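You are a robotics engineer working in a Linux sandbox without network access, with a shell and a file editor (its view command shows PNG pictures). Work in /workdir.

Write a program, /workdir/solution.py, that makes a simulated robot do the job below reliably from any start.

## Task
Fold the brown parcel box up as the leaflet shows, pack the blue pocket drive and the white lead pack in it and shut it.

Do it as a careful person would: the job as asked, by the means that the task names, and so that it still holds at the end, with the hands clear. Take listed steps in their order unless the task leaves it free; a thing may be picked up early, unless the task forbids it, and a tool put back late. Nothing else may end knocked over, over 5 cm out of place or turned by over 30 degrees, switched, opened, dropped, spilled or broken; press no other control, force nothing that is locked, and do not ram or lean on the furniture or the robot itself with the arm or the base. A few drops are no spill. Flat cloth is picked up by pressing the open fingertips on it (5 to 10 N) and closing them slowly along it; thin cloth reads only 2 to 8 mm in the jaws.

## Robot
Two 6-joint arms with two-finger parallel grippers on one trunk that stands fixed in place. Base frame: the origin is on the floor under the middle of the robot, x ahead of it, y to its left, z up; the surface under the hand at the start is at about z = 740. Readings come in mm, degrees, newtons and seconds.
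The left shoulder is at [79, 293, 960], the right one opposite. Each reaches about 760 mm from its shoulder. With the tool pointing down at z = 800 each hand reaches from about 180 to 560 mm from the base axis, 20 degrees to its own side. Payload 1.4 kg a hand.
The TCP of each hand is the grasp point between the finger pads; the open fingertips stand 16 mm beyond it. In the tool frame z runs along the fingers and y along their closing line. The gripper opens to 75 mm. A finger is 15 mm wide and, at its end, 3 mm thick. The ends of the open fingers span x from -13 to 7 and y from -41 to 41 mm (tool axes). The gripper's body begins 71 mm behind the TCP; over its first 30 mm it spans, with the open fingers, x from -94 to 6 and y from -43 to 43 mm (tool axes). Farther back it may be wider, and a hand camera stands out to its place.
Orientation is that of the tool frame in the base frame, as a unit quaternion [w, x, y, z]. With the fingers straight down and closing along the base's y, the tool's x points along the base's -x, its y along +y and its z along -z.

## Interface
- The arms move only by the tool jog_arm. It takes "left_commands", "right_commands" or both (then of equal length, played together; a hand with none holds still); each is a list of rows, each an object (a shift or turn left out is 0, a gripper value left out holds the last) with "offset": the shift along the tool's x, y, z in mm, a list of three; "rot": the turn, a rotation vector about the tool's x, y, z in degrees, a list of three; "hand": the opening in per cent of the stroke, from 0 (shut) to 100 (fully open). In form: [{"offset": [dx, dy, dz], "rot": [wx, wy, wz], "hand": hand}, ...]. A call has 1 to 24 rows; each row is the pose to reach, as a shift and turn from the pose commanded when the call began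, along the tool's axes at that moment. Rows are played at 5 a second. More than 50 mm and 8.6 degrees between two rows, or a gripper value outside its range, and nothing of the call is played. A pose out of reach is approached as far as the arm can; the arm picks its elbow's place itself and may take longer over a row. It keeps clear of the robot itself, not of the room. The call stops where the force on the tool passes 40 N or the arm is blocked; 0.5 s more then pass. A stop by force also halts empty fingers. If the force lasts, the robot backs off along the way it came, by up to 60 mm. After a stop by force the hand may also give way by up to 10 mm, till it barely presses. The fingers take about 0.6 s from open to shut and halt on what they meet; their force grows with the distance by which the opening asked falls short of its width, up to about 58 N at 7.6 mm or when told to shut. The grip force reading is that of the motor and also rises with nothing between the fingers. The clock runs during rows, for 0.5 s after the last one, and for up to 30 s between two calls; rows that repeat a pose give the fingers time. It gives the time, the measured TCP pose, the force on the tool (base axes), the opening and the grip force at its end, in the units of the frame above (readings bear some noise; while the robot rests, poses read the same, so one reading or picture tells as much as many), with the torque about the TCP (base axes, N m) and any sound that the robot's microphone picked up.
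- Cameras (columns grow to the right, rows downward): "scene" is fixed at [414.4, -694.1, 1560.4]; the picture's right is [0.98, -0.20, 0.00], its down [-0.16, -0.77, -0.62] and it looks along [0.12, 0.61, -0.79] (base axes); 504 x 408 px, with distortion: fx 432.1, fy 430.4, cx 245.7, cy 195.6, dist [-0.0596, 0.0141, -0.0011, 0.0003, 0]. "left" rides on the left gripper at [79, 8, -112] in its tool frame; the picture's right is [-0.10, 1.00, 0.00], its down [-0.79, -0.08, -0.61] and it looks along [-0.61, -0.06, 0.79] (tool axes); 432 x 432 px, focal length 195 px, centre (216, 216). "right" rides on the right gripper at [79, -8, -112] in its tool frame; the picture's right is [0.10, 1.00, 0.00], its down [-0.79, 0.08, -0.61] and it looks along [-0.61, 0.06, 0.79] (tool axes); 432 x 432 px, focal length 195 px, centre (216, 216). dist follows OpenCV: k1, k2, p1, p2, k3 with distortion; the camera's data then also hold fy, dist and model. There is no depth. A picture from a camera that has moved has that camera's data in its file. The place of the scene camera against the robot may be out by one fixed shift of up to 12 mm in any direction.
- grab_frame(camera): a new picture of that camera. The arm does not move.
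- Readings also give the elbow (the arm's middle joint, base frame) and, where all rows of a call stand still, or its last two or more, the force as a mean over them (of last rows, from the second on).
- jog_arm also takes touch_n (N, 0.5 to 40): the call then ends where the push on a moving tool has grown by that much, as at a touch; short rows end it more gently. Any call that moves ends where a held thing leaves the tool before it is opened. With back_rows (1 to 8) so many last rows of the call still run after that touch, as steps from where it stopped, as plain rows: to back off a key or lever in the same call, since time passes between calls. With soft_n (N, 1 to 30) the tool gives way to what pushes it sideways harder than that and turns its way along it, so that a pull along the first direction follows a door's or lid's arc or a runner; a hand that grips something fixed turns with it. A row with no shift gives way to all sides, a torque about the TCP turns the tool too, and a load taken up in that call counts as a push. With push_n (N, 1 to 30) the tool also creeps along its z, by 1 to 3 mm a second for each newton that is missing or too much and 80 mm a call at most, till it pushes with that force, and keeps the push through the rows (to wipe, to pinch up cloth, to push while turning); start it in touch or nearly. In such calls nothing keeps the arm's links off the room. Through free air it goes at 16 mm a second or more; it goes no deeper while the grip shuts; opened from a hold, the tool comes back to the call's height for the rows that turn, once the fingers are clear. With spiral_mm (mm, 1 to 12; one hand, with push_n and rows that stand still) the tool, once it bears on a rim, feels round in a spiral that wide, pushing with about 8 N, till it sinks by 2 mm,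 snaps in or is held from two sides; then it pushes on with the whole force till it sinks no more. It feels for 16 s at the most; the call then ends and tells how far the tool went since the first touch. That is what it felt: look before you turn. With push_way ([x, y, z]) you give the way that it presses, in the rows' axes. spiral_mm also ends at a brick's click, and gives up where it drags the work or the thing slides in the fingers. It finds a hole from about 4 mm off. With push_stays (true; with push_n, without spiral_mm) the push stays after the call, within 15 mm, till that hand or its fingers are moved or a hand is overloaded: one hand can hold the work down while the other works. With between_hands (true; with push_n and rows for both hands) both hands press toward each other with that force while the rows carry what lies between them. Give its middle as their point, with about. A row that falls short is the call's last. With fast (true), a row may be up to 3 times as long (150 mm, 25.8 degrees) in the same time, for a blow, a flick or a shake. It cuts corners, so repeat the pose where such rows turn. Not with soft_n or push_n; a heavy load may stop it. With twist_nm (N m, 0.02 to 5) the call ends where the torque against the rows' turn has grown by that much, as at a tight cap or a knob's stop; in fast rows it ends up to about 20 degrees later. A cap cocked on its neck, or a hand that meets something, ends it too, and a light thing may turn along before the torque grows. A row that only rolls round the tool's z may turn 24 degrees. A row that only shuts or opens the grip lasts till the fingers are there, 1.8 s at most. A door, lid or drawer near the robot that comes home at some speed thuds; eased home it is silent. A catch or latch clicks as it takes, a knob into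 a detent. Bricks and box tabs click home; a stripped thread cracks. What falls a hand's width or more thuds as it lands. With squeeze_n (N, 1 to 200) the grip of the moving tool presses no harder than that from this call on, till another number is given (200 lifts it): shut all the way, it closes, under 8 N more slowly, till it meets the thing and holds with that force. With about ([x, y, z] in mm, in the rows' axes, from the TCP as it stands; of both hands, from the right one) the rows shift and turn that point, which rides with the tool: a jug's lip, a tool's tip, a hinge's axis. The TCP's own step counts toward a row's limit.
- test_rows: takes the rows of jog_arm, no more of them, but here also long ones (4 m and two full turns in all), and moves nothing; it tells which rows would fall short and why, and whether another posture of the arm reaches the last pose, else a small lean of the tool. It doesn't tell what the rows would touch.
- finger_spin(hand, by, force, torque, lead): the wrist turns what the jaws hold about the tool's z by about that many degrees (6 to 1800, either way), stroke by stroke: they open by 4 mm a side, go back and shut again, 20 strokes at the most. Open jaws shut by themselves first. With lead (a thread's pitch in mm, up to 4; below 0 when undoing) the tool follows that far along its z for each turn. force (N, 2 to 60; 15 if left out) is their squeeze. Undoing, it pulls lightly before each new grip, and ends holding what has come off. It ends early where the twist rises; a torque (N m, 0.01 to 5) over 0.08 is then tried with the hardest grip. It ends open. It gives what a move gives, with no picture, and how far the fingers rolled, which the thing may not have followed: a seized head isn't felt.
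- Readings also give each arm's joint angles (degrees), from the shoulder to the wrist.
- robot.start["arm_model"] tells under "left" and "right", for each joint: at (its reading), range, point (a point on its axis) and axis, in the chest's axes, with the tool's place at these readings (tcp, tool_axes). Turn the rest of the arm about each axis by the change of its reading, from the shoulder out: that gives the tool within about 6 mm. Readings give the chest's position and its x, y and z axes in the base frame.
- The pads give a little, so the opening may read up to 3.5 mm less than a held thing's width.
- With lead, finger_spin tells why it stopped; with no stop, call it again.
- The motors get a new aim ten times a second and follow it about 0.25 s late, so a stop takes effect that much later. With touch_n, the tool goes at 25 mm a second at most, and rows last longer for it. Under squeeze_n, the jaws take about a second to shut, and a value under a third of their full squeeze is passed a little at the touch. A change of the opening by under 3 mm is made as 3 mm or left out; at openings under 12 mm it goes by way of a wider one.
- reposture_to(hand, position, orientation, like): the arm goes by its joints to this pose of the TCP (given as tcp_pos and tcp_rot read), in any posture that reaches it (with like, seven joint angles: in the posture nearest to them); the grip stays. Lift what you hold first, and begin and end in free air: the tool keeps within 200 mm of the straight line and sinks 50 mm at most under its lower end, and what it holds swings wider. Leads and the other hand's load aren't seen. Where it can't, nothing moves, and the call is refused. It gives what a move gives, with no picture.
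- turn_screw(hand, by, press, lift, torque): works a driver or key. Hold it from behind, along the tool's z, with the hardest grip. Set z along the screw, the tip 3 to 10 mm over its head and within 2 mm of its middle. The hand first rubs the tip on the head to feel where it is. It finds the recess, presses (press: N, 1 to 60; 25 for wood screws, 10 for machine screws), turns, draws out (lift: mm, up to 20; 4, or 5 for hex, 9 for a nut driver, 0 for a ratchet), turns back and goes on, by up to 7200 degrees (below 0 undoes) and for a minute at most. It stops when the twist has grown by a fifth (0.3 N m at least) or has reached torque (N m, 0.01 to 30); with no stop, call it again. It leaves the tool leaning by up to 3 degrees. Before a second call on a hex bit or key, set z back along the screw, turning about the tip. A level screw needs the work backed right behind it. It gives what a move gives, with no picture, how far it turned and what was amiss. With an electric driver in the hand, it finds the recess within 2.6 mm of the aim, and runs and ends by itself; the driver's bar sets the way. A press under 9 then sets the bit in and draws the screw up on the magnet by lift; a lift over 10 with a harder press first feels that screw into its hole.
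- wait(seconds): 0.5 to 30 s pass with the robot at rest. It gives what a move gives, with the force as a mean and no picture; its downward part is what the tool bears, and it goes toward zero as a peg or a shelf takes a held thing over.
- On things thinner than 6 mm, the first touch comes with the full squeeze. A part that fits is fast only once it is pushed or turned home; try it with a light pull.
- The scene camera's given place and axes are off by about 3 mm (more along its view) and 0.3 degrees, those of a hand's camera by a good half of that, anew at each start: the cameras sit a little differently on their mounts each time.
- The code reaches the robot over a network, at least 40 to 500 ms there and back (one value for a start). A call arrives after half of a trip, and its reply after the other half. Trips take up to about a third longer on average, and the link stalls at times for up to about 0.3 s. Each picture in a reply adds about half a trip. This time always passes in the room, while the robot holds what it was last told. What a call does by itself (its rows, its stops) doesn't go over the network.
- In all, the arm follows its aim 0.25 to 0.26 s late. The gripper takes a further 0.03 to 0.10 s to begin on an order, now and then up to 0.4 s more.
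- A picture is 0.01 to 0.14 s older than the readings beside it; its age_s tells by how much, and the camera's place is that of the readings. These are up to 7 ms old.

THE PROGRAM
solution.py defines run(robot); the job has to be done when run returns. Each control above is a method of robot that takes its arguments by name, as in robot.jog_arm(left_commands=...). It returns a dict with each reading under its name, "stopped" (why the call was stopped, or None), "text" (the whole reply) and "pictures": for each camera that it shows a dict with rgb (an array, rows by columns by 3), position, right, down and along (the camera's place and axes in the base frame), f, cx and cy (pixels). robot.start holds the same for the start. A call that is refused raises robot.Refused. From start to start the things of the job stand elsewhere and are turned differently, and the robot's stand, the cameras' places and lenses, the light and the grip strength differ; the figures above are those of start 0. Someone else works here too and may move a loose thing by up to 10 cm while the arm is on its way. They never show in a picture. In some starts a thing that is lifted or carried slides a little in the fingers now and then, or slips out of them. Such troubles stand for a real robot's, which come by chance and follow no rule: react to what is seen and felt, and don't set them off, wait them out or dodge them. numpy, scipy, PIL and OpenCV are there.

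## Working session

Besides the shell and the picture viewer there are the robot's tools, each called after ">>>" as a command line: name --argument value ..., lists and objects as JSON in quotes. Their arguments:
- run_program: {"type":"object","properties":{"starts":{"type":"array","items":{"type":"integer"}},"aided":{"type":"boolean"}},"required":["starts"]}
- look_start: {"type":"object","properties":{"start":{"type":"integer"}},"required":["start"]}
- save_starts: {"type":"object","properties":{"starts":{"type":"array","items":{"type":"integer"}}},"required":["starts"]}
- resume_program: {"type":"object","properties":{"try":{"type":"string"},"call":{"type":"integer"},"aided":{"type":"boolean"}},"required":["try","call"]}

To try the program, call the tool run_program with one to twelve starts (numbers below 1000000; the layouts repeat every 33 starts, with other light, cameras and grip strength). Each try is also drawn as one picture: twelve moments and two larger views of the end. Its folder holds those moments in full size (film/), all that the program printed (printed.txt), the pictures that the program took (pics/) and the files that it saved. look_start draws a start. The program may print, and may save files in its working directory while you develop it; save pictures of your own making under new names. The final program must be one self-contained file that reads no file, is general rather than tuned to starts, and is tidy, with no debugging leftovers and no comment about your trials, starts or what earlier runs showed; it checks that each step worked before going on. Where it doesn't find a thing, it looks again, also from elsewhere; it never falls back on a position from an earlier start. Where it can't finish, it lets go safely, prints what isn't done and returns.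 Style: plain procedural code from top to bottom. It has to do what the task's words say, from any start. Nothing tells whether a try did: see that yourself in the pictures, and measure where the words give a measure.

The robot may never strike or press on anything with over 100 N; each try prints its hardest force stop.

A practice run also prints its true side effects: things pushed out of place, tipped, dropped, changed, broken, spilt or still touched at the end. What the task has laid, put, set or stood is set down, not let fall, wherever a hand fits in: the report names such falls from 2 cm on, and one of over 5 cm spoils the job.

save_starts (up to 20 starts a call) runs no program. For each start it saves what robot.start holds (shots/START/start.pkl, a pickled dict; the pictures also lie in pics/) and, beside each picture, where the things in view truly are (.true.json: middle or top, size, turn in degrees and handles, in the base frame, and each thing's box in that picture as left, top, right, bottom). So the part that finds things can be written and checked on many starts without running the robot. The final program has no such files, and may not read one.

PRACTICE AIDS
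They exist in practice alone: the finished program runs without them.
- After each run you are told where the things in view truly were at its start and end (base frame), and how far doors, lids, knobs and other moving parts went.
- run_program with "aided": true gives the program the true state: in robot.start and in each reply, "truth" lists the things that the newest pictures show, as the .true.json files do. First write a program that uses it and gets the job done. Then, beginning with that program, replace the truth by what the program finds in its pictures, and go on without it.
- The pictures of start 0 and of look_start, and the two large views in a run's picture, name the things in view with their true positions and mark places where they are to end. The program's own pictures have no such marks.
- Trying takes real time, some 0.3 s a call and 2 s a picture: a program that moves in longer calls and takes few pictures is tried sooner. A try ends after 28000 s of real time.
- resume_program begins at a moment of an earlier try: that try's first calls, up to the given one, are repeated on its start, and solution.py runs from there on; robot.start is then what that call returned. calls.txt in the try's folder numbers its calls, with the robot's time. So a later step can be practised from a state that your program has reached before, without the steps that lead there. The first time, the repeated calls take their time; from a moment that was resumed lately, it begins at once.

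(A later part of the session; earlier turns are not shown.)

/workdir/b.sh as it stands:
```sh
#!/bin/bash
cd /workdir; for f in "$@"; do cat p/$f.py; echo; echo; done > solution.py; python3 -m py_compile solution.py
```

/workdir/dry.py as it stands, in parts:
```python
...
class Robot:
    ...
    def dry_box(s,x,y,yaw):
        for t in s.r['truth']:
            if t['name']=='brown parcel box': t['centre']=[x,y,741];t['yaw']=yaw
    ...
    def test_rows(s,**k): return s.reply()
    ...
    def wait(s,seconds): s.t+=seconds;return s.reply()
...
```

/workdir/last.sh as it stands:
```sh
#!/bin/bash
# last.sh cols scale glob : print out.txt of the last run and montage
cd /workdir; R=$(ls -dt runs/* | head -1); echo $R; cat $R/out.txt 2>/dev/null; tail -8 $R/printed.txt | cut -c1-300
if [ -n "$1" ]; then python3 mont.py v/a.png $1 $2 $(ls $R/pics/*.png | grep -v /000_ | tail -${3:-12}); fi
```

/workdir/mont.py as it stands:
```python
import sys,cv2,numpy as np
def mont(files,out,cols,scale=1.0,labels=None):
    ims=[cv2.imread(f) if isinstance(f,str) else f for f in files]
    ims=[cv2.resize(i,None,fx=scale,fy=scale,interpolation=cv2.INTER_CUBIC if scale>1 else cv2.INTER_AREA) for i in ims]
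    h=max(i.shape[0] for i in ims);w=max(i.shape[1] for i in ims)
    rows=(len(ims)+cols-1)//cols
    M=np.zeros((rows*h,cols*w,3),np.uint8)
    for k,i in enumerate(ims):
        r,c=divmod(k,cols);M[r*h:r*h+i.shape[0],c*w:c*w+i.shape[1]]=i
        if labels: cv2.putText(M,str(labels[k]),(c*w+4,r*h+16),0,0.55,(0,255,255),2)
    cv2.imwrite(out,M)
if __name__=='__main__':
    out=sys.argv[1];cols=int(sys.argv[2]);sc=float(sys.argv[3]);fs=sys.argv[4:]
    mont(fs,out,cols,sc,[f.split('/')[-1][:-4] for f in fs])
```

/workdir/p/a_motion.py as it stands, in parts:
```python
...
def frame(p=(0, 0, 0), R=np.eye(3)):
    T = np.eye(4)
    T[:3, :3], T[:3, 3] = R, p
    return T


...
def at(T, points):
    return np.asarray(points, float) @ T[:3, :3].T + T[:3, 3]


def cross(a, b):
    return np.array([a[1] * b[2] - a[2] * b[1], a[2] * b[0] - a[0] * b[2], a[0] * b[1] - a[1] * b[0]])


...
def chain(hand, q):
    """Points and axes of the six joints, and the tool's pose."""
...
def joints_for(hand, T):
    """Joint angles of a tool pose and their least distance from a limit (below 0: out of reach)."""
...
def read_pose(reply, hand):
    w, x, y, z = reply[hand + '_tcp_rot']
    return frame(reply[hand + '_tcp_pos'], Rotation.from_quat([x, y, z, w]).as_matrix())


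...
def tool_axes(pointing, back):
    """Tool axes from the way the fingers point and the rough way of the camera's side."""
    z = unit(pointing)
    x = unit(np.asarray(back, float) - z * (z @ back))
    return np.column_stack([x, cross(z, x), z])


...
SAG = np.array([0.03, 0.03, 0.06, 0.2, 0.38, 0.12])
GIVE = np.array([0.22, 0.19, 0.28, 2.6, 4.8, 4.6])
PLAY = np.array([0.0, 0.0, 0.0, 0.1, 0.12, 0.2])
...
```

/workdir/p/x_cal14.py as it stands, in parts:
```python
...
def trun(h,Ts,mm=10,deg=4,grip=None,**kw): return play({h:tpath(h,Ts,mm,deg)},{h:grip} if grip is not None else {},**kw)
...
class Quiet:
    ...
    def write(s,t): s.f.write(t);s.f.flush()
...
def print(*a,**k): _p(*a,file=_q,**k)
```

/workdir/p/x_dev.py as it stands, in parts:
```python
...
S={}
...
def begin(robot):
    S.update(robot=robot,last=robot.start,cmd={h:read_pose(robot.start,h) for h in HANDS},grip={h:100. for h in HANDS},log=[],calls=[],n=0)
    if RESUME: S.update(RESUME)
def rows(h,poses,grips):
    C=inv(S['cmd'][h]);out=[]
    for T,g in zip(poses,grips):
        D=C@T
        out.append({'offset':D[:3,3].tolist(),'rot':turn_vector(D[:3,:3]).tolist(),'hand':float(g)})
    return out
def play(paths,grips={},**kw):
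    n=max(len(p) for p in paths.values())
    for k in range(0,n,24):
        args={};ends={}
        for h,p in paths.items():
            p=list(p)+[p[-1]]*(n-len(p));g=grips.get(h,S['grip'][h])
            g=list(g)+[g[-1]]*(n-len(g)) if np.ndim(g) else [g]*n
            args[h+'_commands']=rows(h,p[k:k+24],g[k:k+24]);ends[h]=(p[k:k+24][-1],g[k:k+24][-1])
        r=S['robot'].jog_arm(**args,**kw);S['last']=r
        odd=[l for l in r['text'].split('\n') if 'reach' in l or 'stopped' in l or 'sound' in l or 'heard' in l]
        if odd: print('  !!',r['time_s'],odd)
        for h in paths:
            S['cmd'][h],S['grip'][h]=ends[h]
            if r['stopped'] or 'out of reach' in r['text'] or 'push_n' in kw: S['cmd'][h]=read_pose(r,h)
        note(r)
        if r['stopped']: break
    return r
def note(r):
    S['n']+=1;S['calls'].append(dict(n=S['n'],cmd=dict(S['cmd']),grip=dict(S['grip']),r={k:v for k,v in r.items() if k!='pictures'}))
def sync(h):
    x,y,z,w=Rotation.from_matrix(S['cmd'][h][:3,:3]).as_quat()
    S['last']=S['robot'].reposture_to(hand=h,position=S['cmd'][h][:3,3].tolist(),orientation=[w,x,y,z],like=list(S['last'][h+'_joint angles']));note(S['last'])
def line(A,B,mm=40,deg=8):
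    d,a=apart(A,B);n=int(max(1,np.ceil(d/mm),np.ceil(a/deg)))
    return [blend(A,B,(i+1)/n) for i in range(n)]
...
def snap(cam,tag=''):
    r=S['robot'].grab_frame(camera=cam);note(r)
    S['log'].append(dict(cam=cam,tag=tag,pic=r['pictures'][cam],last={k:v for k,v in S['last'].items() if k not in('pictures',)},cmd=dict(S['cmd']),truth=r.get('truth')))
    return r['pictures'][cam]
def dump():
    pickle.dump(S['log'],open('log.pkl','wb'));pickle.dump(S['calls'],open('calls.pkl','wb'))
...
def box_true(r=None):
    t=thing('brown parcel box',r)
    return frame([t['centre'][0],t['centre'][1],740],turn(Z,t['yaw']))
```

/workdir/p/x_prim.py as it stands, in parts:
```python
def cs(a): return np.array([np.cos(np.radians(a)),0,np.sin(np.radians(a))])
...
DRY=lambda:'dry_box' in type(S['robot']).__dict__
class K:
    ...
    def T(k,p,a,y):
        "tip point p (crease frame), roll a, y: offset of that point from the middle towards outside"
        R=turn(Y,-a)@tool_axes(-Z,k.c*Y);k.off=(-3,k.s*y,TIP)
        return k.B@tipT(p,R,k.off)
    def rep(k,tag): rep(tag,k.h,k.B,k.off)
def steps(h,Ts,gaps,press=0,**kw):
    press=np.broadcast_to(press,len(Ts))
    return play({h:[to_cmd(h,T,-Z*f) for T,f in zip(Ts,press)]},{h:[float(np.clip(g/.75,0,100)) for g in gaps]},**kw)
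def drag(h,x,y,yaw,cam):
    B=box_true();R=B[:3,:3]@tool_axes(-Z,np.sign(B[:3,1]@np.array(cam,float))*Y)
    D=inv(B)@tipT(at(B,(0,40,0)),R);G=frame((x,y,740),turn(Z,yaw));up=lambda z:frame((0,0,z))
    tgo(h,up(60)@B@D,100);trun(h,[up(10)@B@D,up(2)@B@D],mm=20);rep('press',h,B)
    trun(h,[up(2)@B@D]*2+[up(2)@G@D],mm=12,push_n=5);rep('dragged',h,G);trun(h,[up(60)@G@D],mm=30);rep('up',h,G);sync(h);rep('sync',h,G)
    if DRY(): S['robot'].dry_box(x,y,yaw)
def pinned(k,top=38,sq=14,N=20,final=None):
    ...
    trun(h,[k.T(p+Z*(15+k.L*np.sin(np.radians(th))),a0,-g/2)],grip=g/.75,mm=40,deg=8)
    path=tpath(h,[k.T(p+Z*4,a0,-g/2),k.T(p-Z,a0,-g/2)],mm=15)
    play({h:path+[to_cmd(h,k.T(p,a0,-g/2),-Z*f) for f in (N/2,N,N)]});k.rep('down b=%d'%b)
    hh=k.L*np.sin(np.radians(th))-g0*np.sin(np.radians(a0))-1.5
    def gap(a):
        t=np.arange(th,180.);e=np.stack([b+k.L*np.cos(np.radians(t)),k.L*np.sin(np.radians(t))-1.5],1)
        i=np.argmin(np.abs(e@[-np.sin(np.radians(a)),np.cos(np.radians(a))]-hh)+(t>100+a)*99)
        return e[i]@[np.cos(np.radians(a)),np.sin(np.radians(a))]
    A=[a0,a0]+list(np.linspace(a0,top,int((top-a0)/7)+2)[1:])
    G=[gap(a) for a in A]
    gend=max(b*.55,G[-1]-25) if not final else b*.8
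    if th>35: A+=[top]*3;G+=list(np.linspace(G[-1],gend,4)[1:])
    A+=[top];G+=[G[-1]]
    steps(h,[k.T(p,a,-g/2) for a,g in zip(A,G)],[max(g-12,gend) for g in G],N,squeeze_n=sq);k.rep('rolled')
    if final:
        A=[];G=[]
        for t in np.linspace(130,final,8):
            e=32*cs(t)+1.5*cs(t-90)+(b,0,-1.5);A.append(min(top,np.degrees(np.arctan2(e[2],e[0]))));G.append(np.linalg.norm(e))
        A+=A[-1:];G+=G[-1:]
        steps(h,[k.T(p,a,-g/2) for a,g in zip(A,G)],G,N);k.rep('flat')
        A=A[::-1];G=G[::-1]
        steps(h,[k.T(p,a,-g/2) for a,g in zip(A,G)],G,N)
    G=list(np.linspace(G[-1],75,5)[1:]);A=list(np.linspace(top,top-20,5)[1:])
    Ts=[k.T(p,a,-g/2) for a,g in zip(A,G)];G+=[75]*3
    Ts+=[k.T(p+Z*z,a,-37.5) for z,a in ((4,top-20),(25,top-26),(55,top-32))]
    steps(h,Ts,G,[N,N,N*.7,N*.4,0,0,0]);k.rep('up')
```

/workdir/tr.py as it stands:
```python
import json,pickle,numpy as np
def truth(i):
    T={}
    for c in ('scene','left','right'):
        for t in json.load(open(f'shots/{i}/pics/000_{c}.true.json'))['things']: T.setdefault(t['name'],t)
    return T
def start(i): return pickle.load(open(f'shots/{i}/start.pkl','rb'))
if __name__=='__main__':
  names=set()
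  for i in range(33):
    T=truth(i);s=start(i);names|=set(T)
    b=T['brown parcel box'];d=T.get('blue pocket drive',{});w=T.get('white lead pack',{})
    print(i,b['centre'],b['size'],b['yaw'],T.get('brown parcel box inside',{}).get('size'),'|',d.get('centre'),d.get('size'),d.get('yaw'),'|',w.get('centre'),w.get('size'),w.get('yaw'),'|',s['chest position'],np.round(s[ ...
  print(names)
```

>>> run_program --starts '[14]' --aided true

```text
start 14: the program ran to its end; ended at 117 s after 56 calls; force stops 0; side effects: none; picture: runs/014_start14/film.png
truly, at the start (base frame, mm): brown parcel box middle [457.0, -95.0, 741.0], turned -170.0 degrees; blue pocket drive middle [451.0, 251.0, 748.0], turned 68.0 degrees; brown parcel box inside top [458.0, -97.0, 743.0], turned -170.0 degrees; white lead pack middle [299.0, 215.0, 750.0], turned -19.0 degrees; brown parcel box right side middle [350.0, -114.0, 741.0], turned to 0.0 degrees (shut 90.0, open 0.0); brown parcel box right front ear middle [332.0, -8.0, 741.0], turned to -0.0 degrees (shut 90.0, open 0.0); brown parcel box front wall middle [439.0, 9.0, 741.0], turned to -0.0 degrees (shut 90.0, open 0.0); brown parcel box right back ear middle [368.0, -218.0, 741.0], turned to 0.0 degrees (shut 90.0, open 0.0); brown parcel box wall top middle [435.0, 37.0, 741.0], turned to -0.0 degrees (shut 90.0, open 0.0); brown parcel box inner wall middle [430.0, 64.0, 741.0], turned to 0.0 degrees (shut 90.0, open 0.0); brown parcel box back wall middle [475.0, -200.0, 741.0], turned to -0.0 degrees (shut 90.0, open 0.0); brown parcel box left side middle [565.0, -77.0, 741.0], turned to 0.0 degrees (shut 90.0, open 0.0); brown parcel box left front ear middle [546.0, 29.0, 741.0],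 turned to -0.0 degrees (shut 90.0, open 0.0); brown parcel box right lid wing middle [396.0, -320.0, 741.0], turned to 0.0 degrees (shut 90.0, open 0.0); brown parcel box left back ear middle [582.0, -181.0, 741.0], turned to 0.0 degrees (shut 90.0, open 0.0); brown parcel box lid middle [493.0, -300.0, 741.0], turned to 0.0 degrees (shut 90.0, open 0.0)
truly, at the end (base frame, mm): brown parcel box middle [416.0, -155.0, 741.0], turned -170.0 degrees; blue pocket drive middle [451.0, 251.0, 748.0], turned 68.0 degrees; brown parcel box inside top [416.0, -157.0, 743.0], turned -170.0 degrees; white lead pack middle [299.0, 215.0, 750.0], turned -19.0 degrees; brown parcel box right side middle [313.0, -173.0, 756.0], turned to 35.2 degrees (shut 90.0, open 0.0); brown parcel box right back ear middle [331.0, -277.0, 756.0], turned to 0.1 degrees (shut 90.0, open 0.0); brown parcel box right front ear middle [295.0, -67.0, 756.0], turned to 0.2 degrees (shut 90.0, open 0.0); brown parcel box back wall middle [433.0, -260.0, 742.0], turned to 0.1 degrees (shut 90.0, open 0.0); brown parcel box front wall middle [398.0, -51.0, 742.0], turned to 0.4 degrees (shut 90.0, open 0.0); brown parcel box wall top middle [393.0, -23.0, 742.0], turned to -0.1 degrees (shut 90.0, open 0.0); brown parcel box left side middle [506.0, -140.0, 765.0], turned to 72.4 degrees (shut 90.0, open 0.0); brown parcel box inner wall middle [388.0, 4.0, 742.0], turned to -0.0 degrees (shut 90.0, open 0.0); brown parcel box right lid wing middle [354.0, -379.0, 742.0], turned to 0.1 degrees (shut 90.0, open 0.0); brown parcel box left back ear middle [524.0, -244.0, 765.0], turned to -0.5 degrees (shut 90.0, open 0.0); brown parcel box left front ear middle [488.0, -34.0, 765.0], turned to -0.5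 degrees (shut 90.0, open 0.0); brown parcel box lid middle [451.0, -360.0, 742.0], turned to -0.1 degrees (shut 90.0, open 0.0)
truly, parts that move: brown parcel box right side turns from 90 (shut) to 0 (open) degrees: 0 at the start, 0 to 65.8 on the way, 35.2 at the end; brown parcel box right front ear turns from 90 (shut) to 0 (open) degrees: -0 at the start, -0 to 0.3 on the way, 0.2 at the end; brown parcel box front wall turns from 90 (shut) to 0 (open) degrees: -0 at the start, -0 to 0.4 on the way, 0.4 at the end; brown parcel box right back ear turns from 90 (shut) to 0 (open) degrees: 0 at the start, 0 to 0.2 on the way, 0.1 at the end; brown parcel box wall top turns from 90 (shut) to 0 (open) degrees: -0 at the start, -0.1 to -0 on the way, -0.1 at the end; brown parcel box inner wall turns from 90 (shut) to 0 (open) degrees: 0 at the start, -0.1 to 0 on the way, -0 at the end; brown parcel box back wall turns from 90 (shut) to 0 (open) degrees: -0 at the start, -0 to 0.2 on the way, 0.1 at the end; brown parcel box left side turns from 90 (shut) to 0 (open) degrees: 0 at the start, 0 to 138.6 on the way, 72.4 at the end
```

```bash
cd /workdir; ./last.sh 3 0.9 6
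```

```text
runs/014_start14
2 press r tip [ 1.2 40.7  2.3] cmd [ 0.9 40.4  2. ] F [ 0.3 -0.2  1.5] gap 75.1 (457.0, -95.0, 741.0, -170.0, 0) {}
3 dragged r tip [-18.7  31.6   4.9] cmd [-18.7  31.6   4.9] F [-4.6 -3.2  8.7] gap 74.5 (392.0, -157.0, 741.0, -169.0, 0) {}
4 up r tip [16.5 47.  55.4] cmd [ 0.8 40.4 60. ] F [-0.8  0.5 -1.2] gap 75.1 (390.0, -158.0, 741.0, -169.0, 0) {}
5 sync r tip [ 1.3 40.9 59.9] cmd [ 0.8 40.4 60. ] F [-5.2 -2.2 -1.1] gap 75.1 (390.0, -158.0, 741.0, -169.0, 0) {}
7 down b=10 r tip [-12.2   0.4  -0.7] cmd [-19.5   8.1 -14.3] F [-4.3 -1.3 19. ] gap 65.9 (390.0, -158.0, 741.0, -169.0, 0) {}
8 rolled r tip [-16.4   1.   -3.1] cmd [-49.7   5.5 -21.2] F [ 0.7 -1.2 19.6] gap 45.4 (390.0, -158.0, 741.0, -169.0, 0) {}
9 up r tip [-10.2  -1.4  56.6] cmd [-10.1  -0.1  58. ] F [-5.8 -1.4  0.1] gap 74.9 (390.0, -158.0, 741.0, -169.0, 0) {}
11 down b=10 r tip [-11.2   0.3  -1. ] cmd [-19.5   8.1 -14.3] F [-0.6  0.7 20.3] gap 65.5 (390.0, -158.0, 741.0, -169.0, 0) {}
12 rolled r tip [-15.7   0.2  -3.4] cmd [-49.7   5.5 -21.2] F [-1.   0.4 18. ] gap 44.6 (391.0, -158.0, 741.0, -169.0, 0) {'side-': 5.5}
13 up r tip [-10.2  -0.1  57.6] cmd [-10.1  -0.1  58. ] F [-7.1 -2.   1. ] gap 74.9 (391.0, -158.0, 741.0, -169.0, 0) {'side-': 5.5}
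15 down b=18 r tip [-20.1   0.6  -0.7] cmd [-27.7   8.  -14. ] F [-0.1  1.2 20.3] gap 74.5 (391.0, -158.0, 741.0, -169.0, 0) {'side-': 5.5}
16 rolled r tip [-21.9   3.7  -2.7] cmd [-65.1   3.1 -29.6] F [ 3.5  1.3 10.8] gap 50.6 (384.0, -159.0, 741.0, -168.0, 0) {'side-': 27.2}
17 up r tip [-19.7  -0.9  57.8] cmd [-18.4  -0.1  58. ] F [-6.4 -1.9  0.9] gap 74.5 (384.0, -159.0, 741.0, -168.0, 0) {'side-': 24.2}
19 down b=22 r tip [-23.8   0.4  -0.8] cmd [-31.6   8.2 -13.2] F [-4.8 -0.4 21. ] gap 74.3 (384.0, -159.0, 741.0, -168.0, 0) {'side-': 24.2}
20 rolled r tip [-22.7   4.8  -1.6] cmd [-68.2   3.2 -29.2] F [ 3.2 -0.2 12.1] gap 45.0 (374.0, -162.0, 741.0, -167.0, 0) {'side-': 68.4}
21 up r tip [-22.7  -0.9  58.4] cmd [-22.5  -0.1  58. ] F [-5.5 -1.2  1.6] gap 75.1 (369.0, -163.0, 741.0, -167.0, 0) {'side-': 37.4}
23 down b=28 r tip [-29.2   0.2  -0.4] cmd [-37.1   8.3 -11.9] F [ 0.   0.1 19.9] gap 74.7 (369.0, -163.0, 741.0, -167.0, 0) {'side-': 37.4}
24 rolled r tip [-27.9   3.3   0.3] cmd [-70.7   3.3 -29. ] F [ 2.3 -2.7 12.1] gap 16.0 (369.0, -163.0, 741.0, -166.0, 0) {'side-': 131.3}
25 up r tip [-28.6  -0.4  57.8] cmd [-28.3  -0.1  58. ] F [-5.5 -1.5  1. ] gap 75.1 (368.0, -163.0, 741.0, -166.0, 0) {'side-': 65.6}
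27 down b=46 r tip [-48.    1.2   0.2] cmd [-55.4   8.4 -10.7] F [-1.3 -0.5 19.1] gap 74.7 (368.0, -163.0, 741.0, -166.0, 0) {'side-': 65.6}
28 rolled r tip [-47.2   4.    0.9] cmd [-89.4   3.5 -27.3] F [ 3.3 -2.7  9.3] gap 25.4 (368.0, -163.0, 741.0, -166.0, 0) {'side-': 138.6, 'bear-': -4.7, 'fear-': -4.6}
29 up r tip [-47.9  -1.1  58.1] cmd [-47.   -0.1  58. ] F [-5.1 -1.4  0.9] gap 74.5 (367.0, -163.0, 741.0, -166.0, 0) {'side-': 73.8}
32 down b=10 r tip [-7.1  0.3  1.4] cmd [ 0.6 -7.3 -4.6] F [-2.1 -1.1 21.4] gap 65.2 (367.0, -163.0, 741.0, -166.0, 0) {'side-': 73.8}
33 rolled r tip [-12.    0.3  -0.4] cmd [-30.5 -10.9 -10.1] F [ 5.2  1.3 10.6] gap 44.6 (366.0, -163.0, 741.0, -166.0, 0) {'side+': 5.6, 'side-': 73.7}
34 up r tip [-9.5  0.8 58. ] cmd [-9.8  0.1 57.9] F [-3.6 -1.1 -1.3] gap 75.1 (366.0, -163.0, 741.0, -166.0, 0) {'side+': 5.6, 'side-': 73.7}
36 down b=18 r tip [-16.3   0.    2.4] cmd [-7.5 -7.3 -4.8] F [-1.9 -1.1 19.8] gap 74.5 (366.0, -163.0, 741.0, -166.0, 0) {'side+': 5.6, 'side-': 73.7}
37 rolled r tip [-20.6   0.3  -1. ] cmd [-48.7 -11.2 -20.6] F [7.9 1.  8.9] gap 48.1 (368.0, -162.0, 741.0, -166.0, 0) {'side+': 7.5, 'side-': 73.6}
38 up r tip [-17.5   2.5  58.7] cmd [-18.1   0.2  58. ] F [-3.3 -0.1 -1.4] gap 75.1 (369.0, -162.0, 741.0, -166.0, 0) {'side+': 7.5, 'side-': 73.5}
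40 down b=18 r tip [-17.2   0.5   2.8] cmd [-7.6 -7.3 -5. ] F [-1.2 -0.2 19.6] gap 74.5 (369.0, -162.0, 741.0, -166.0, 0) {'side+': 7.5, 'side-': 73.5}
41 rolled r tip [-21.1   0.7  -1.5] cmd [-48.8 -11.1 -20.8] F [2.6 0.4 6.9] gap 45.4 (372.0, -161.0, 741.0, -167.0, 0) {'side+': 12.1, 'side-': 73.3}
42 up r tip [-18.6   1.   59.4] cmd [-18.3   0.2  58. ] F [-3.6 -0.  -0.2] gap 75.1 (372.0, -161.0, 741.0, -167.0, 0) {'side+': 12.1, 'side-': 73.3}
44 down b=19 r tip [-17.6   1.    2.3] cmd [-8.2 -7.1 -5.1] F [-2.3 -1.4 21.4] gap 74.5 (372.0, -161.0, 741.0, -167.0, 0) {'side+': 12.1, 'side-': 73.3}
45 rolled r tip [-21.5   0.5  -0.9] cmd [-49.2 -11.  -21.1] F [7.8 0.5 9.7] gap 46.3 (383.0, -158.0, 741.0, -168.0, 0) {'side+': 19.7, 'side-': 73.0}
46 up r tip [-18.7   0.1  60.3] cmd [-18.9   0.2  58. ] F [-3.4 -0.6 -1.8] gap 74.7 (383.0, -158.0, 741.0, -168.0, 0) {'side+': 19.7, 'side-': 73.0}
48 down b=20 r tip [-20.5  -1.    2.8] cmd [-9.7 -7.  -5.7] F [-3.7 -0.5 17.9] gap 74.3 (383.0, -158.0, 741.0, -168.0, 0) {'side+': 19.7, 'side-': 73.0}
49 rolled r tip [-19.6   0.7   0.3] cmd [-50.4 -10.7 -21.8] F [ 6.1  0.8 11.2] gap 44.1 (399.0, -157.0, 741.0, -169.0, 0) {'side+': 52.1, 'side-': 72.7}
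50 up r tip [-20.5   0.2  58.3] cmd [-20.7   0.2  58. ] F [-3.5 -1.1 -0.8] gap 74.7 (399.0, -157.0, 741.0, -169.0, 0) {'side+': 27.6, 'side-': 72.7}
52 down b=23 r tip [-22.5  -0.6   2.5] cmd [-11.9  -7.   -6.4] F [-3.4 -1.5 18.3] gap 74.3 (399.0, -157.0, 741.0, -169.0, 0) {'side+': 27.6, 'side-': 72.7}
53 rolled r tip [-18.9   0.9   1.9] cmd [-52.2 -10.3 -23.1] F [-2.  -1.3  7.9] gap 40.3 (414.0, -155.0, 741.0, -170.0, 0) {'side+': 65.8, 'side-': 72.4}
54 up r tip [-24.4   0.6  58.3] cmd [-23.4   0.2  58. ] F [-4.6 -0.3 -2.2] gap 75.1 (416.0, -155.0, 741.0, -170.0, 0) {'side+': 35.2, 'side-': 72.4}
```

```bash
cd /workdir; cat > z1.py <<'E'
import pickle,glob,sys
for f in ('a_motion',): exec(open(f'p/{f}.py').read())
np.set_printoptions(suppress=True,linewidth=200,precision=2)
h='right'
for e in pickle.load(open(glob.glob('runs/014*/calls.pkl')[0],'rb'))[4:]:
    r=e['r'];T=read_pose(r,h);q=joints_for(h,T)[0];qc=joints_for(h,e['cmd'][h])[0]
    p,ax,_=chain(h,q);F=np.array(r[h+'_contact_force']);M=np.array(r[h+'_moment'])
    tau=np.array([a@(np.cross((T[:3,3]-o)/1000,F)+M) for o,a in zip(p,ax)])
    J=np.array([np.cross(a,(at(T,(-3,0,16))-o)/1000) for o,a in zip(p,ax)])
    if e['n'] in (5,6,7,8,9,15,16,17,23,24,27,28,32,33,36,37,52,53,54): print(e['n'],(q-qc),tau,'F',F,'M',M,'want',J@[0,0,20])
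E
python3 z1.py; cat runs/014*/calls.txt | head -12
```

```text
5 [-0.04  0.31 -0.36  0.5   0.04  0.14] [ 0.25 -0.49 -1.98 -1.38 -0.03 -0.26] F [ 5.2  2.2 -1.1] M [-0.02 -0.02  0.03] want [ 0.   -6.05 -4.07  0.03  0.66 -0.03]
6 [-0.01 -0.54  0.48 -0.24  0.07  0.1 ] [-0.16  0.49  1.5   1.25  0.05  0.24] F [-4.8 -2.2  1. ] M [-0.01 -0.04 -0.01] want [ 0.   -8.97 -4.61  0.1   0.63 -0.  ]
7 [-0.   -1.39 -0.63  0.91  3.09  0.38] [-0.29 -8.04 -3.16  0.75  0.81  0.23] F [-4.  -2.1 19. ] M [ 0.09 -0.5  -0.06] want [ 0.   -8.94 -4.46  0.14  0.61  0.01]
8 [-0.07 -1.3  -0.59 -4.76  4.25 -1.82] [-0.63 -7.88 -4.84 -1.43  1.13 -0.36] F [ 0.9 -1.  19.6] M [-0.17  0.51 -0.06] want [ 0.   -8.67 -5.51 -2.09  0.97 -0.37]
9 [-0.06 -0.39  1.02 -0.88  0.24 -0.05] [-0.21  0.84  1.67  1.42 -0.01  0.28] F [-5.4 -2.5  0.1] M [ 0.01 -0.02 -0.02] want [ 0.   -9.04 -4.52  0.44  0.58  0.06]
15 [ 0.03 -1.72 -0.05  0.25  3.14  0.42] [ 0.57 -9.58 -5.12 -0.46  0.62 -0.03] F [-0.3  1.2 20.3] M [ 0.11 -0.53  0.  ] want [ 0.   -8.88 -4.46  0.11  0.61  0.  ]
16 [ 0.16 -0.99 -0.63 -8.16  4.87 -2.07] [ 0.17 -5.01 -4.25 -2.07  0.54 -0.46] F [ 3.2  1.9 10.8] M [-0.14  0.05 -0.06] want [ 0.   -8.45 -5.54 -3.    1.08 -0.53]
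17 [-0.06 -0.54  0.99 -0.69 -0.04 -0.18] [-0.38  0.5   1.97  1.54  0.13  0.3 ] F [-5.9 -3.1  0.9] M [ 0.   -0.03 -0.03] want [ 0.   -8.89 -5.35 -0.68  0.77 -0.13]
23 [-0.06 -1.47 -0.26  0.34  3.16  0.36] [-0.04 -8.74 -4.71 -0.42  0.81  0.05] F [ 0.   0.1 19.9] M [ 0.11 -0.53 -0.08] want [ 0.   -8.26 -4.2   0.1   0.61  0.  ]
24 [-0.35 -0.93 -0.65 -8.36  4.36 -2.91] [-1.21 -4.76 -3.37 -2.02  1.16 -0.42] F [ 2.8 -2.1 12.1] M [ 0.03 -0.12 -0.01] want [ 0.   -7.54 -4.82 -3.03  1.07 -0.54]
27 [ 0.16 -1.27 -0.54  0.68  3.27  0.43] [-0.18 -7.83 -3.91 -0.15  0.82  0.09] F [-1.1 -0.8 19.1] M [ 0.17 -0.58 -0.06] want [ 0.   -7.88 -4.03  0.11  0.62  0.  ]
28 [-0.02 -0.89 -0.46 -8.67  4.86 -2.32] [-1.29 -3.83 -3.13 -1.87  1.14 -0.37] F [ 3.8 -1.8  9.3] M [ 0.01 -0.24 -0.07] want [ 0.   -7.21 -4.68 -3.02  1.09 -0.54]
1 3.7 s jog_arm
2 5.5 s jog_arm
3 9.1 s jog_arm
4 10.5 s jog_arm
5 11.5 s reposture_to
6 13.3 s jog_arm
7 15.3 s jog_arm
8 17.7 s jog_arm
9 19.9 s jog_arm
10 21.1 s jog_arm
11 23.1 s jog_arm
12 26.0 s jog_armTraceback (most recent call last):
  File "/workdir/z1.py", line 6, in <module>
    r=e['r'];T=read_pose(r,h);q=joints_for(h,T)[0];qc=joints_for(h,e['cmd'][h])[0]
               ~~~~~~~~~^^^^^
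  File "<string>", line 104, in read_pose
KeyError: 'right_tcp_rot'
```

```bash
cd /workdir; sed -i 's/GIVE = np.array(\[0.22, 0.19, 0.28, 2.6, 4.8, 4.6\])/GIVE = np.array([0.22, 0.19, 0.28, 4.4, 4.8, 4.6])/' p/a_motion.py
python3 - <<'E'
s=open('p/x_prim.py').read()
s=s.replace("""    A=[a0,a0]+list(np.linspace(a0,top,int((top-a0)/7)+2)[1:])
""","""    steps(h,[k.T(p,a0,-gap(a0)/2)]*4,[gap(a0)-12],N,squeeze_n=sq);k.rep('squeezed')
    A=list(np.linspace(a0,top,int((top-a0)/5.5)+2)[1:])
""")
s=s.replace("if th>35: A+=[top]*3;G+=list(np.linspace(G[-1],gend,4)[1:])","if th>35: A+=[top]*3;G+=list(np.linspace(G[-1],gend,4)[1:])")
s=s.replace("G=list(np.linspace(G[-1],75,5)[1:]);A=list(np.linspace(top,top-20,5)[1:])","G=list(np.linspace(G[-1],75,7)[1:]);A=list(np.linspace(top,top-20,7)[1:])")
s=s.replace("[N,N,N*.7,N*.4,0,0,0]","[N,N*.85,N*.7,N*.55,N*.4,N*.2,0,0,0]")
s=s.replace("""    trun(h,[up(2)@B@D]*2+[up(2)@G@D],mm=12,push_n=5);rep('dragged',h,G);trun(h,[up(60)@G@D],mm=30);rep('up',h,G);sync(h);rep('sync',h,G)
""","""    G1=frame(G[:3,3],B[:3,:3]);G1[:3,3]+=at(G,D[:3,3])-at(G1,D[:3,3])
    trun(h,[up(2)@B@D]*2+[up(2)@G1@D],mm=12,push_n=5);rep('dragged',h,G);trun(h,[up(30)@G1@D],mm=30);sync(h);rep('sync',h,G)
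    if DRY(): S['robot'].dry_box(*G1[:2,3],np.degrees(np.arctan2(B[1,0],B[0,0])))
    B=box_true();G=frame(B[:3,3],G[:3,:3]);G[:3,3]+=at(B,D[:3,3])-at(G,D[:3,3]);trun(h,[up(10)@B@D,up(2)@B@D],mm=20)
    Ts=[up(3)@B@D]*2+line(up(3)@B@D,up(3)@G@D,deg=4)+[up(3)@G@D]*3
    steps(h,Ts,[75],[5]+[10]*(len(Ts)-3)+[5,0]);rep('turned',h,G);trun(h,[up(60)@G@D],mm=30)
""")
open('p/x_prim.py','w').write(s)
E
cat > p/e4.py <<'E'
def run(robot):
    begin(robot);h='right'
    drag(h,360,-190,180,-Y)
    for name in ('side-','side+'):
        for i in range(8):
            k=K(h,name,-Y)
            if DRY(): k.th=[0,9,30,46,78,90][i]
            if k.th>80: break
            pinned(k,top=25 if k.th<4 else 38,sq=12 if k.th<35 else 22,final=172 if k.th>64 else None)
            if k.th>64: break
        snap(h)
    snap('scene');dump()
E
./b.sh a_motion b_model x_dev x_cal14 x_prim e4; python3 dry.py 14
```

```text
 0
dry: calls 65 time 128
```

>>> run_program --starts '[14]' --aided true

```text
start 14: the program crashed; ended at 114 s after 59 calls; force stops 0; side effects: carton is still touched; picture: runs/015_start14/film.png
truly, at the start (base frame, mm): brown parcel box middle [457.0, -95.0, 741.0], turned -170.0 degrees; blue pocket drive middle [451.0, 251.0, 748.0], turned 68.0 degrees; brown parcel box inside top [458.0, -97.0, 743.0], turned -170.0 degrees; white lead pack middle [299.0, 215.0, 750.0], turned -19.0 degrees; brown parcel box right side middle [350.0, -114.0, 741.0], turned to 0.0 degrees (shut 90.0, open 0.0); brown parcel box right front ear middle [332.0, -8.0, 741.0], turned to -0.0 degrees (shut 90.0, open 0.0); brown parcel box front wall middle [439.0, 9.0, 741.0], turned to -0.0 degrees (shut 90.0, open 0.0); brown parcel box right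 back ear middle [368.0, -218.0, 741.0], turned to 0.0 degrees (shut 90.0, open 0.0); brown parcel box wall top middle [435.0, 37.0, 741.0], turned to -0.0 degrees (shut 90.0, open 0.0); brown parcel box inner wall middle [430.0, 64.0, 741.0], turned to 0.0 degrees (shut 90.0, open 0.0); brown parcel box back wall middle [475.0, -200.0, 741.0], turned to -0.0 degrees (shut 90.0, open 0.0); brown parcel box left side middle [565.0, -77.0, 741.0], turned to 0.0 degrees (shut 90.0, open 0.0); brown parcel box left front ear middle [546.0, 29.0, 741.0], turned to -0.0 degrees (shut 90.0, open 0.0); brown parcel box right lid wing middle [396.0, -320.0, 741.0], turned to 0.0 degrees (shut 90.0, open 0.0); brown parcel box left back ear middle [582.0, -181.0, 741.0], turned to 0.0 degrees (shut 90.0, open 0.0); brown parcel box lid middle [493.0, -300.0, 741.0], turned to 0.0 degrees (shut 90.0, open 0.0)
truly, at the end (base frame, mm): brown parcel box middle [344.0, -186.0, 741.0], turned -162.0 degrees; blue pocket drive middle [451.0, 251.0, 748.0], turned 68.0 degrees; brown parcel box inside top [345.0, -188.0, 743.0], turned -162.0 degrees; white lead pack middle [299.0, 215.0, 750.0], turned -19.0 degrees; brown parcel box right side middle [241.0, -221.0, 742.0], turned to 0.1 degrees (shut 90.0, open 0.0); brown parcel box right front ear middle [207.0, -119.0, 742.0], turned to 0.3 degrees (shut 90.0, open 0.0); brown parcel box right back ear middle [275.0, -321.0, 742.0], turned to 0.7 degrees (shut 90.0, open 0.0); brown parcel box front wall middle [311.0, -86.0, 742.0], turned to 0.1 degrees (shut 90.0, open 0.0); brown parcel box back wall middle [378.0, -287.0, 741.0], turned to 0.1 degrees (shut 90.0, open 0.0); brown parcel box wall top middle [302.0, -59.0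, 742.0], turned to -0.1 degrees (shut 90.0, open 0.0); brown parcel box inner wall middle [293.0, -33.0, 742.0], turned to -0.0 degrees (shut 90.0, open 0.0); brown parcel box left side middle [428.0, -159.0, 766.0], turned to 80.0 degrees (shut 90.0, open 0.0); brown parcel box right lid wing middle [317.0, -417.0, 742.0], turned to 0.1 degrees (shut 90.0, open 0.0); brown parcel box left front ear middle [394.0, -57.0, 766.0], turned to -0.1 degrees (shut 90.0, open 0.0); brown parcel box left back ear middle [461.0, -259.0, 766.0], turned to 0.1 degrees (shut 90.0, open 0.0); brown parcel box lid middle [410.0, -383.0, 742.0], turned to -0.1 degrees (shut 90.0, open 0.0)
truly, parts that move: brown parcel box right side turns from 90 (shut) to 0 (open) degrees: 0 at the start, 0 to 0.4 on the way, 0.1 at the end; brown parcel box right front ear turns from 90 (shut) to 0 (open) degrees: -0 at the start, -0 to 0.4 on the way, 0.3 at the end; brown parcel box front wall turns from 90 (shut) to 0 (open) degrees: -0 at the start, -0 to 0.4 on the way, 0.1 at the end; brown parcel box right back ear turns from 90 (shut) to 0 (open) degrees: 0 at the start, 0 to 0.7 on the way, 0.7 at the end; brown parcel box wall top turns from 90 (shut) to 0 (open) degrees: -0 at the start, -0.1 to -0 on the way, -0.1 at the end; brown parcel box inner wall turns from 90 (shut) to 0 (open) degrees: 0 at the start, 0 to 0 on the way, -0 at the end; brown parcel box back wall turns from 90 (shut) to 0 (open) degrees: -0 at the start, -0 to 0.1 on the way, 0.1 at the end; brown parcel box left side turns from 90 (shut) to 0 (open) degrees: 0 at the start, 0 to 140.5 on the way, 80 at the end
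Traceback (most recent call last):
  File "solution.py", line 438, in run
    pinned(k,top=25 if k.th<4 else 38,sq=12 if k.th<35 else 22,final=172 if k.th>64 else None)
    ~~~~~~^^^^^^^^^^^^^^^^^^^^^^^^^^^^^^^^^^^^^^^^^^^^^^^^^^^^^^^^^^^^^^^^^^^^^^^^^^^^^^^^^^^^
  File "solution.py", line 409, in pinned
    steps(h,[k.T(p,a0,-gap(a0)/2)]*4,[gap(a0)-12],N,squeeze_n=sq);k.rep('squeezed')
    ~~~~~^^^^^^^^^^^^^^^^^^^^^^^^^^^^^^^^^^^^^^^^^^^^^^^^^^^^^^^^
  File "solution.py", line 385, in steps
    return play({h:[to_cmd(h,T,-Z*f) for T,f in zip(Ts,press)]},{h:[float(np.clip(g/.75,0,100)) for g in gaps]},**kw)
  File "solution.py", line 294, in play
    r=S['robot'].jog_arm(**args,**kw);S['last']=r
Refused: row 1 steps farther than a row can; nothing moved
```

```bash
cd /workdir; ./last.sh 3 0.9 6 | grep -v ' down '
```

```text
runs/015_start14
2 press r tip [ 1.2 40.7  2.3] cmd [ 0.9 40.4  2. ] F [ 0.3 -0.2  1.5] gap 75.1 (457.0, -95.0, 741.0, -170.0, 0) {}
3 dragged r tip [-22.1  29.3   5.3] cmd [-22.1  29.3   5.3] F [-4.3 -3.7  9.5] gap 74.5 (383.0, -171.0, 741.0, -166.0, 0) {}
5 sync r tip [ 1.3 40.8 29.8] cmd [ 0.8 40.4 30. ] F [1.8 0.8 1.1] gap 75.1 (380.0, -173.0, 741.0, -166.0, 0) {}
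7 turned r tip [-0.2 39.   3.2] cmd [ 0.9 40.4  3. ] F [2.  0.6 1.4] gap 75.1 (380.0, -174.0, 741.0, -166.0, 0) {}
11 squeezed r tip [-9.6  0.9 -1.6] cmd [-15.5   9.7 -14.2] F [ 0.5  0.3 20. ] gap 57.2 (382.0, -173.0, 741.0, -166.0, 0) {}
12 rolled r tip [-14.8   0.4  -3. ] cmd [-64.    3.2 -22. ] F [ 4.   1.4 19.6] gap 54.5 (382.0, -173.0, 741.0, -166.0, 0) {'side-': 33.6}
13 up r tip [-9.2 -0.5 59.2] cmd [-10.2  -0.1  58. ] F [-8.7 -0.4  0.7] gap 75.1 (382.0, -173.0, 741.0, -166.0, 0) {'side-': 11.2}
16 squeezed r tip [-17.8   0.7  -1.2] cmd [-24.4   9.7 -13.9] F [ 1.9  0.2 20.2] gap 62.1 (382.0, -173.0, 741.0, -166.0, 0) {'side-': 11.0}
17 rolled r tip [-26.2   3.3  -5.3] cmd [-86.4  -1.5 -34.9] F [ 5.8  0.8 13. ] gap 45.4 (368.0, -178.0, 741.0, -165.0, 0) {'side-': 49.4}
18 up r tip [-19.1  -0.   57.3] cmd [-19.1  -0.1  58. ] F [ 0.6  0.4 -1. ] gap 75.1 (367.0, -178.0, 741.0, -165.0, 0) {'side-': 26.1}
21 squeezed r tip [-22.4   1.6  -0.9] cmd [-28.1   9.8 -12.6] F [ 0.7 -0.3 22. ] gap 63.5 (368.0, -178.0, 741.0, -165.0, 0) {'side-': 26.6}
22 rolled r tip [-30.1   2.8  -4.2] cmd [-89.   -1.3 -34.3] F [ 3.8 -1.5 15.4] gap 38.9 (368.0, -178.0, 741.0, -165.0, 0) {'side-': 98.0}
23 up r tip [-23.3   0.2  57.7] cmd [-23.2  -0.1  58. ] F [-2.5 -0.2 -0.5] gap 74.5 (367.0, -179.0, 742.0, -165.0, 0) {'side-': 48.6}
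26 squeezed r tip [-34.8   2.2  -0.6] cmd [-39.5   9.8 -11.8] F [ 2.2  0.4 21.9] gap 55.4 (368.0, -178.0, 741.0, -165.0, 0) {'side-': 55.3}
27 rolled r tip [-38.2   4.6  -1.9] cmd [-97.1  -1.6 -35.4] F [ 6.  -0.4 13.3] gap 19.1 (363.0, -179.0, 741.0, -164.0, 0) {'side-': 133.7}
28 up r tip [-34.3  -0.6  58.8] cmd [-34.8  -0.1  58. ] F [-2.2  0.5 -0.7] gap 74.7 (363.0, -179.0, 741.0, -164.0, 0) {'side-': 70.8}
31 squeezed r tip [-51.1   1.5  -0.5] cmd [-55.3   9.9 -10.6] F [-0.6 -0.6 22. ] gap 59.2 (366.0, -178.0, 741.0, -164.0, 0) {'side-': 76.8}
32 rolled r tip [-55.8   2.8  -1.7] cmd [-114.6   -1.4  -32.6] F [ 3.2  0.  15.3] gap 40.3 (365.0, -179.0, 741.0, -164.0, 0) {'side-': 127.1}
33 flat r tip [-38.9   2.8   3.2] cmd [-83.1   6.6 -11.8] F [ 0.6  1.  16.8] gap 19.4 (364.0, -179.0, 741.0, -164.0, 0) {'side-': 140.5, 'bear-': -9.3, 'fear-': -9.1}
35 up r tip [-49.9  -0.3  58.4] cmd [-51.1  -0.1  58. ] F [-3.6 -0.7  0. ] gap 74.7 (351.0, -183.0, 741.0, -163.0, 0) {'side-': 80.2}
  !! 79.9 ["right hand out of reach, approached as far as the arm can: row 5 (row 5: the arm would meet the robot's body; short by 12.0 mm and 0.0 degrees)"]
  !! 80.8 ["right hand out of reach, approached as far as the arm can: row 1 (row 1: the arm would meet the robot's body; short by 5.0 mm and 0.0 degrees)"]
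  !! 81.9 ["right hand out of reach, approached as far as the arm can: row 1 (row 1: the arm would meet the robot's body; short by 27.0 mm and 4.0 degrees)"]
39 squeezed r tip [-15.7   0.5  16.4] cmd [-15.7   0.5  16.4] F [-1.7 -0.2 -1.5] gap 56.7 (351.0, -183.0, 741.0, -163.0, 0) {'side-': 80.2}
40 rolled r tip [-14.2  -5.8  -0.9] cmd [-49.7 -16.  -13.7] F [ 3.6 -1.4 18.4] gap 45.2 (351.0, -183.0, 741.0, -163.0, 0) {'side-': 80.2}
  !! 86.6 ["right hand out of reach, approached as far as the arm can: row 6 (row 6: the arm would meet the robot's body; short by 6.0 mm and 3.0 degrees)"]
41 up r tip [-7.8 -5.4  2.5] cmd [-7.8 -5.4  2.5] F [ 1.2 -4.6 19.3] gap 74.5 (351.0, -183.0, 741.0, -163.0, 0) {'side-': 80.2}
  !! 87.6 ["right hand out of reach, approached as far as the arm can: row 1 (row 1: the arm would meet the robot's body; short by 6.0 mm and 5.0 degrees)"]
  !! 88.8 ["right hand out of reach, approached as far as the arm can: row 2 (row 2: the arm would meet the robot's body; short by 3.0 mm and 5.0 degrees)"]
  !! 90.1 ["right hand out of reach, approached as far as the arm can: row 1 (row 1: the arm would meet the robot's body; short by 10.0 mm and 7.0 degrees)"]
44 squeezed r tip [-7.2 -5.6  2.9] cmd [-7.2 -5.6  2.9] F [ 0.4 -1.4  2.5] gap 52.0 (348.0, -184.0, 741.0, -163.0, 0) {'side-': 80.1}
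45 rolled r tip [-10.7  -4.6  -0.9] cmd [-49.7 -16.  -13.7] F [ 1.8 -1.8 20.7] gap 44.8 (348.0, -184.0, 741.0, -162.0, 0) {'side-': 80.1}
  !! 94.3 ["right hand out of reach, approached as far as the arm can: row 6 (row 6: the arm would meet the robot's body; short by 5.0 mm and 2.0 degrees)"]
46 up r tip [-4.2 -4.2  2.4] cmd [-4.2 -4.2  2.4] F [ 2.7 -6.1 21.9] gap 74.3 (348.0, -184.0, 741.0, -162.0, 0) {'side-': 80.1}
  !! 95.8 ["right hand out of reach, approached as far as the arm can: row 1 (row 1: the arm would meet the robot's body; short by 6.0 mm and 6.0 degrees)"]
  !! 97.0 ["right hand out of reach, approached as far as the arm can: row 2 (row 2: the arm would meet the robot's body; short by 3.0 mm and 5.0 degrees)"]
  !! 98.6 ["right hand out of reach, approached as far as the arm can: row 1 (row 1: the arm would meet the robot's body; short by 9.0 mm and 7.0 degrees)"]
49 squeezed r tip [-10.   -5.3   2.8] cmd [-10.   -5.3   2.8] F [ 0.8 -0.9  7.2] gap 47.5 (346.0, -185.0, 741.0, -162.0, 0) {'side-': 80.0}
50 rolled r tip [-11.5  -5.   -1. ] cmd [-49.9 -15.7 -13.5] F [ 1.4 -3.1 20.6] gap 44.8 (346.0, -185.0, 741.0, -162.0, 0) {'side-': 80.0}
  !! 103.3 ["right hand out of reach, approached as far as the arm can: row 6 (row 6: the arm would meet the robot's body; short by 7.0 mm and 3.0 degrees)"]
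51 up r tip [-4.9 -4.   2.5] cmd [-4.9 -4.   2.5] F [ 2.6 -5.7 23.8] gap 74.2 (346.0, -185.0, 741.0, -162.0, 0) {'side-': 80.0}
  !! 104.8 ["right hand out of reach, approached as far as the arm can: row 1 (row 1: the arm would meet the robot's body; short by 5.0 mm and 6.0 degrees)"]
  !! 106.0 ["right hand out of reach, approached as far as the arm can: row 2 (row 2: the arm would meet the robot's body; short by 2.0 mm and 6.0 degrees)"]
  !! 107.1 ["right hand out of reach, approached as far as the arm can: row 1 (row 1: the arm would meet the robot's body; short by 11.0 mm and 8.0 degrees)"]
54 squeezed r tip [-8.  -4.4  2.7] cmd [-8.  -4.4  2.7] F [ 0.6 -6.1 13.1] gap 53.6 (345.0, -186.0, 741.0, -162.0, 0) {'side-': 80.0}
55 rolled r tip [-11.6  -4.3  -0.4] cmd [-49.9 -15.8 -13.4] F [ 4.5 -1.9 18.5] gap 46.3 (344.0, -186.0, 741.0, -162.0, 0) {'side-': 80.0}
  !! 111.3 ["right hand out of reach, approached as far as the arm can: row 6 (row 6: the arm would meet the robot's body; short by 6.0 mm and 3.0 degrees)"]
56 up r tip [-5.7 -3.4  2.3] cmd [-5.7 -3.4  2.3] F [ 4.2 -7.4 27.1] gap 74.2 (344.0, -186.0, 741.0, -162.0, 0) {'side-': 80.0}
  !! 112.3 ["right hand out of reach, approached as far as the arm can: row 1 (row 1: the arm would meet the robot's body; short by 6.0 mm and 6.0 degrees)"]
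  !! 113.4 ["right hand out of reach, approached as far as the arm can: row 2 (row 2: the arm would meet the robot's body; short by 2.0 mm and 6.0 degrees)"]
  File "solution.py", line 294, in play
    r=S['robot'].jog_arm(**args,**kw);S['last']=r
           ~~~~~~~~~~~~^^
Refused: row 1 steps farther than a row can; nothing moved
```

```bash
cd /workdir
python3 - <<'E'
s=open('p/x_dev.py').read()
s=s.replace("def line(A,B","""def wait(t): S['last']=S['robot'].wait(seconds=t);note(S['last'])
def line(A,B""")
s=s.replace("def run(","def run_(")
open('p/x_dev.py','w').write(s)
open('p/x_end.py','w').write('''_run=run
def run(robot):
    try: _run(robot)
    except Exception:
        import traceback;print(traceback.format_exc())
    dump()
''')
s=open('p/x_dev.py').read()
s=s.replace("        if odd: print('  !!',r['time_s'],odd)\n","        if odd: print('  !!',r['time_s'],str(odd)[-150:])\n")
open('p/x_dev.py','w').write(s)
E
ls runs/015*/; cat > p/e5.py <<'E'
def run(robot):
    begin(robot);h='right';sync(h)
    k=K(h,'side-',-Y);E=lambda t,r:r*cs(t)+(0,0,1.5)
    trun(h,[k.T(E(90,80),-5,0)],grip=50,mm=30,deg=8);trun(h,[k.T(E(85,36),-5,0)]);trun(h,[k.T(E(85,36),-5,0)]*3,grip=0,squeeze_n=200);k.rep('pinch')
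    t0=85
    for t1,dw in ((130,1),(140,1),(148,6),(154,1)):
        ts=np.linspace(t0,t1,10);t0=t1
        trun(h,[k.T(E(t,36)-Z*(t-85)*.25,t-90,0) for t in ts],deg=8);k.rep('roll %d'%t1);wait(dw);k.rep('wait')
    snap(h);snap('scene')
    trun(h,[k.T(E(t,36),t-90,0) for t in np.linspace(t0,85,10)],deg=8);k.rep('back')
    trun(h,[k.T(E(85,36),-5,0)]*3,grip=50);k.rep('open');wait(10);k.rep('wait')
    trun(h,[k.T(E(90,90),0,0)],mm=30)
    for y in (-300,-150,0):
      for cam in (-Y,-X,Y):
        for z in (756,820):
          P=[frame((x,y,z),tool_axes(-Z,cam)) for x in (200,)]
          if joints_for(h,P[0])[1]<0: continue
          P=[frame((300,y,z),tool_axes(-Z,cam))]+P
          print(y,cam,z,robot.test_rows(right_commands=rows(h,P,[100]*2))['text'][:260])
E
./b.sh a_motion b_model x_dev x_cal14 x_prim e5 x_end; python3 dry.py 14 | tail -3
```

```text
calls.txt
film
film.png
out.txt
pics
printed.txt
solution.py
DRY reach 4 right [ 29.  81.  14.  86.  -4. -76.] -6
DRY reach 14 right [ 29.  81.  14.  86.  -4. -76.] -6 21
dry: calls 32 time 44
```

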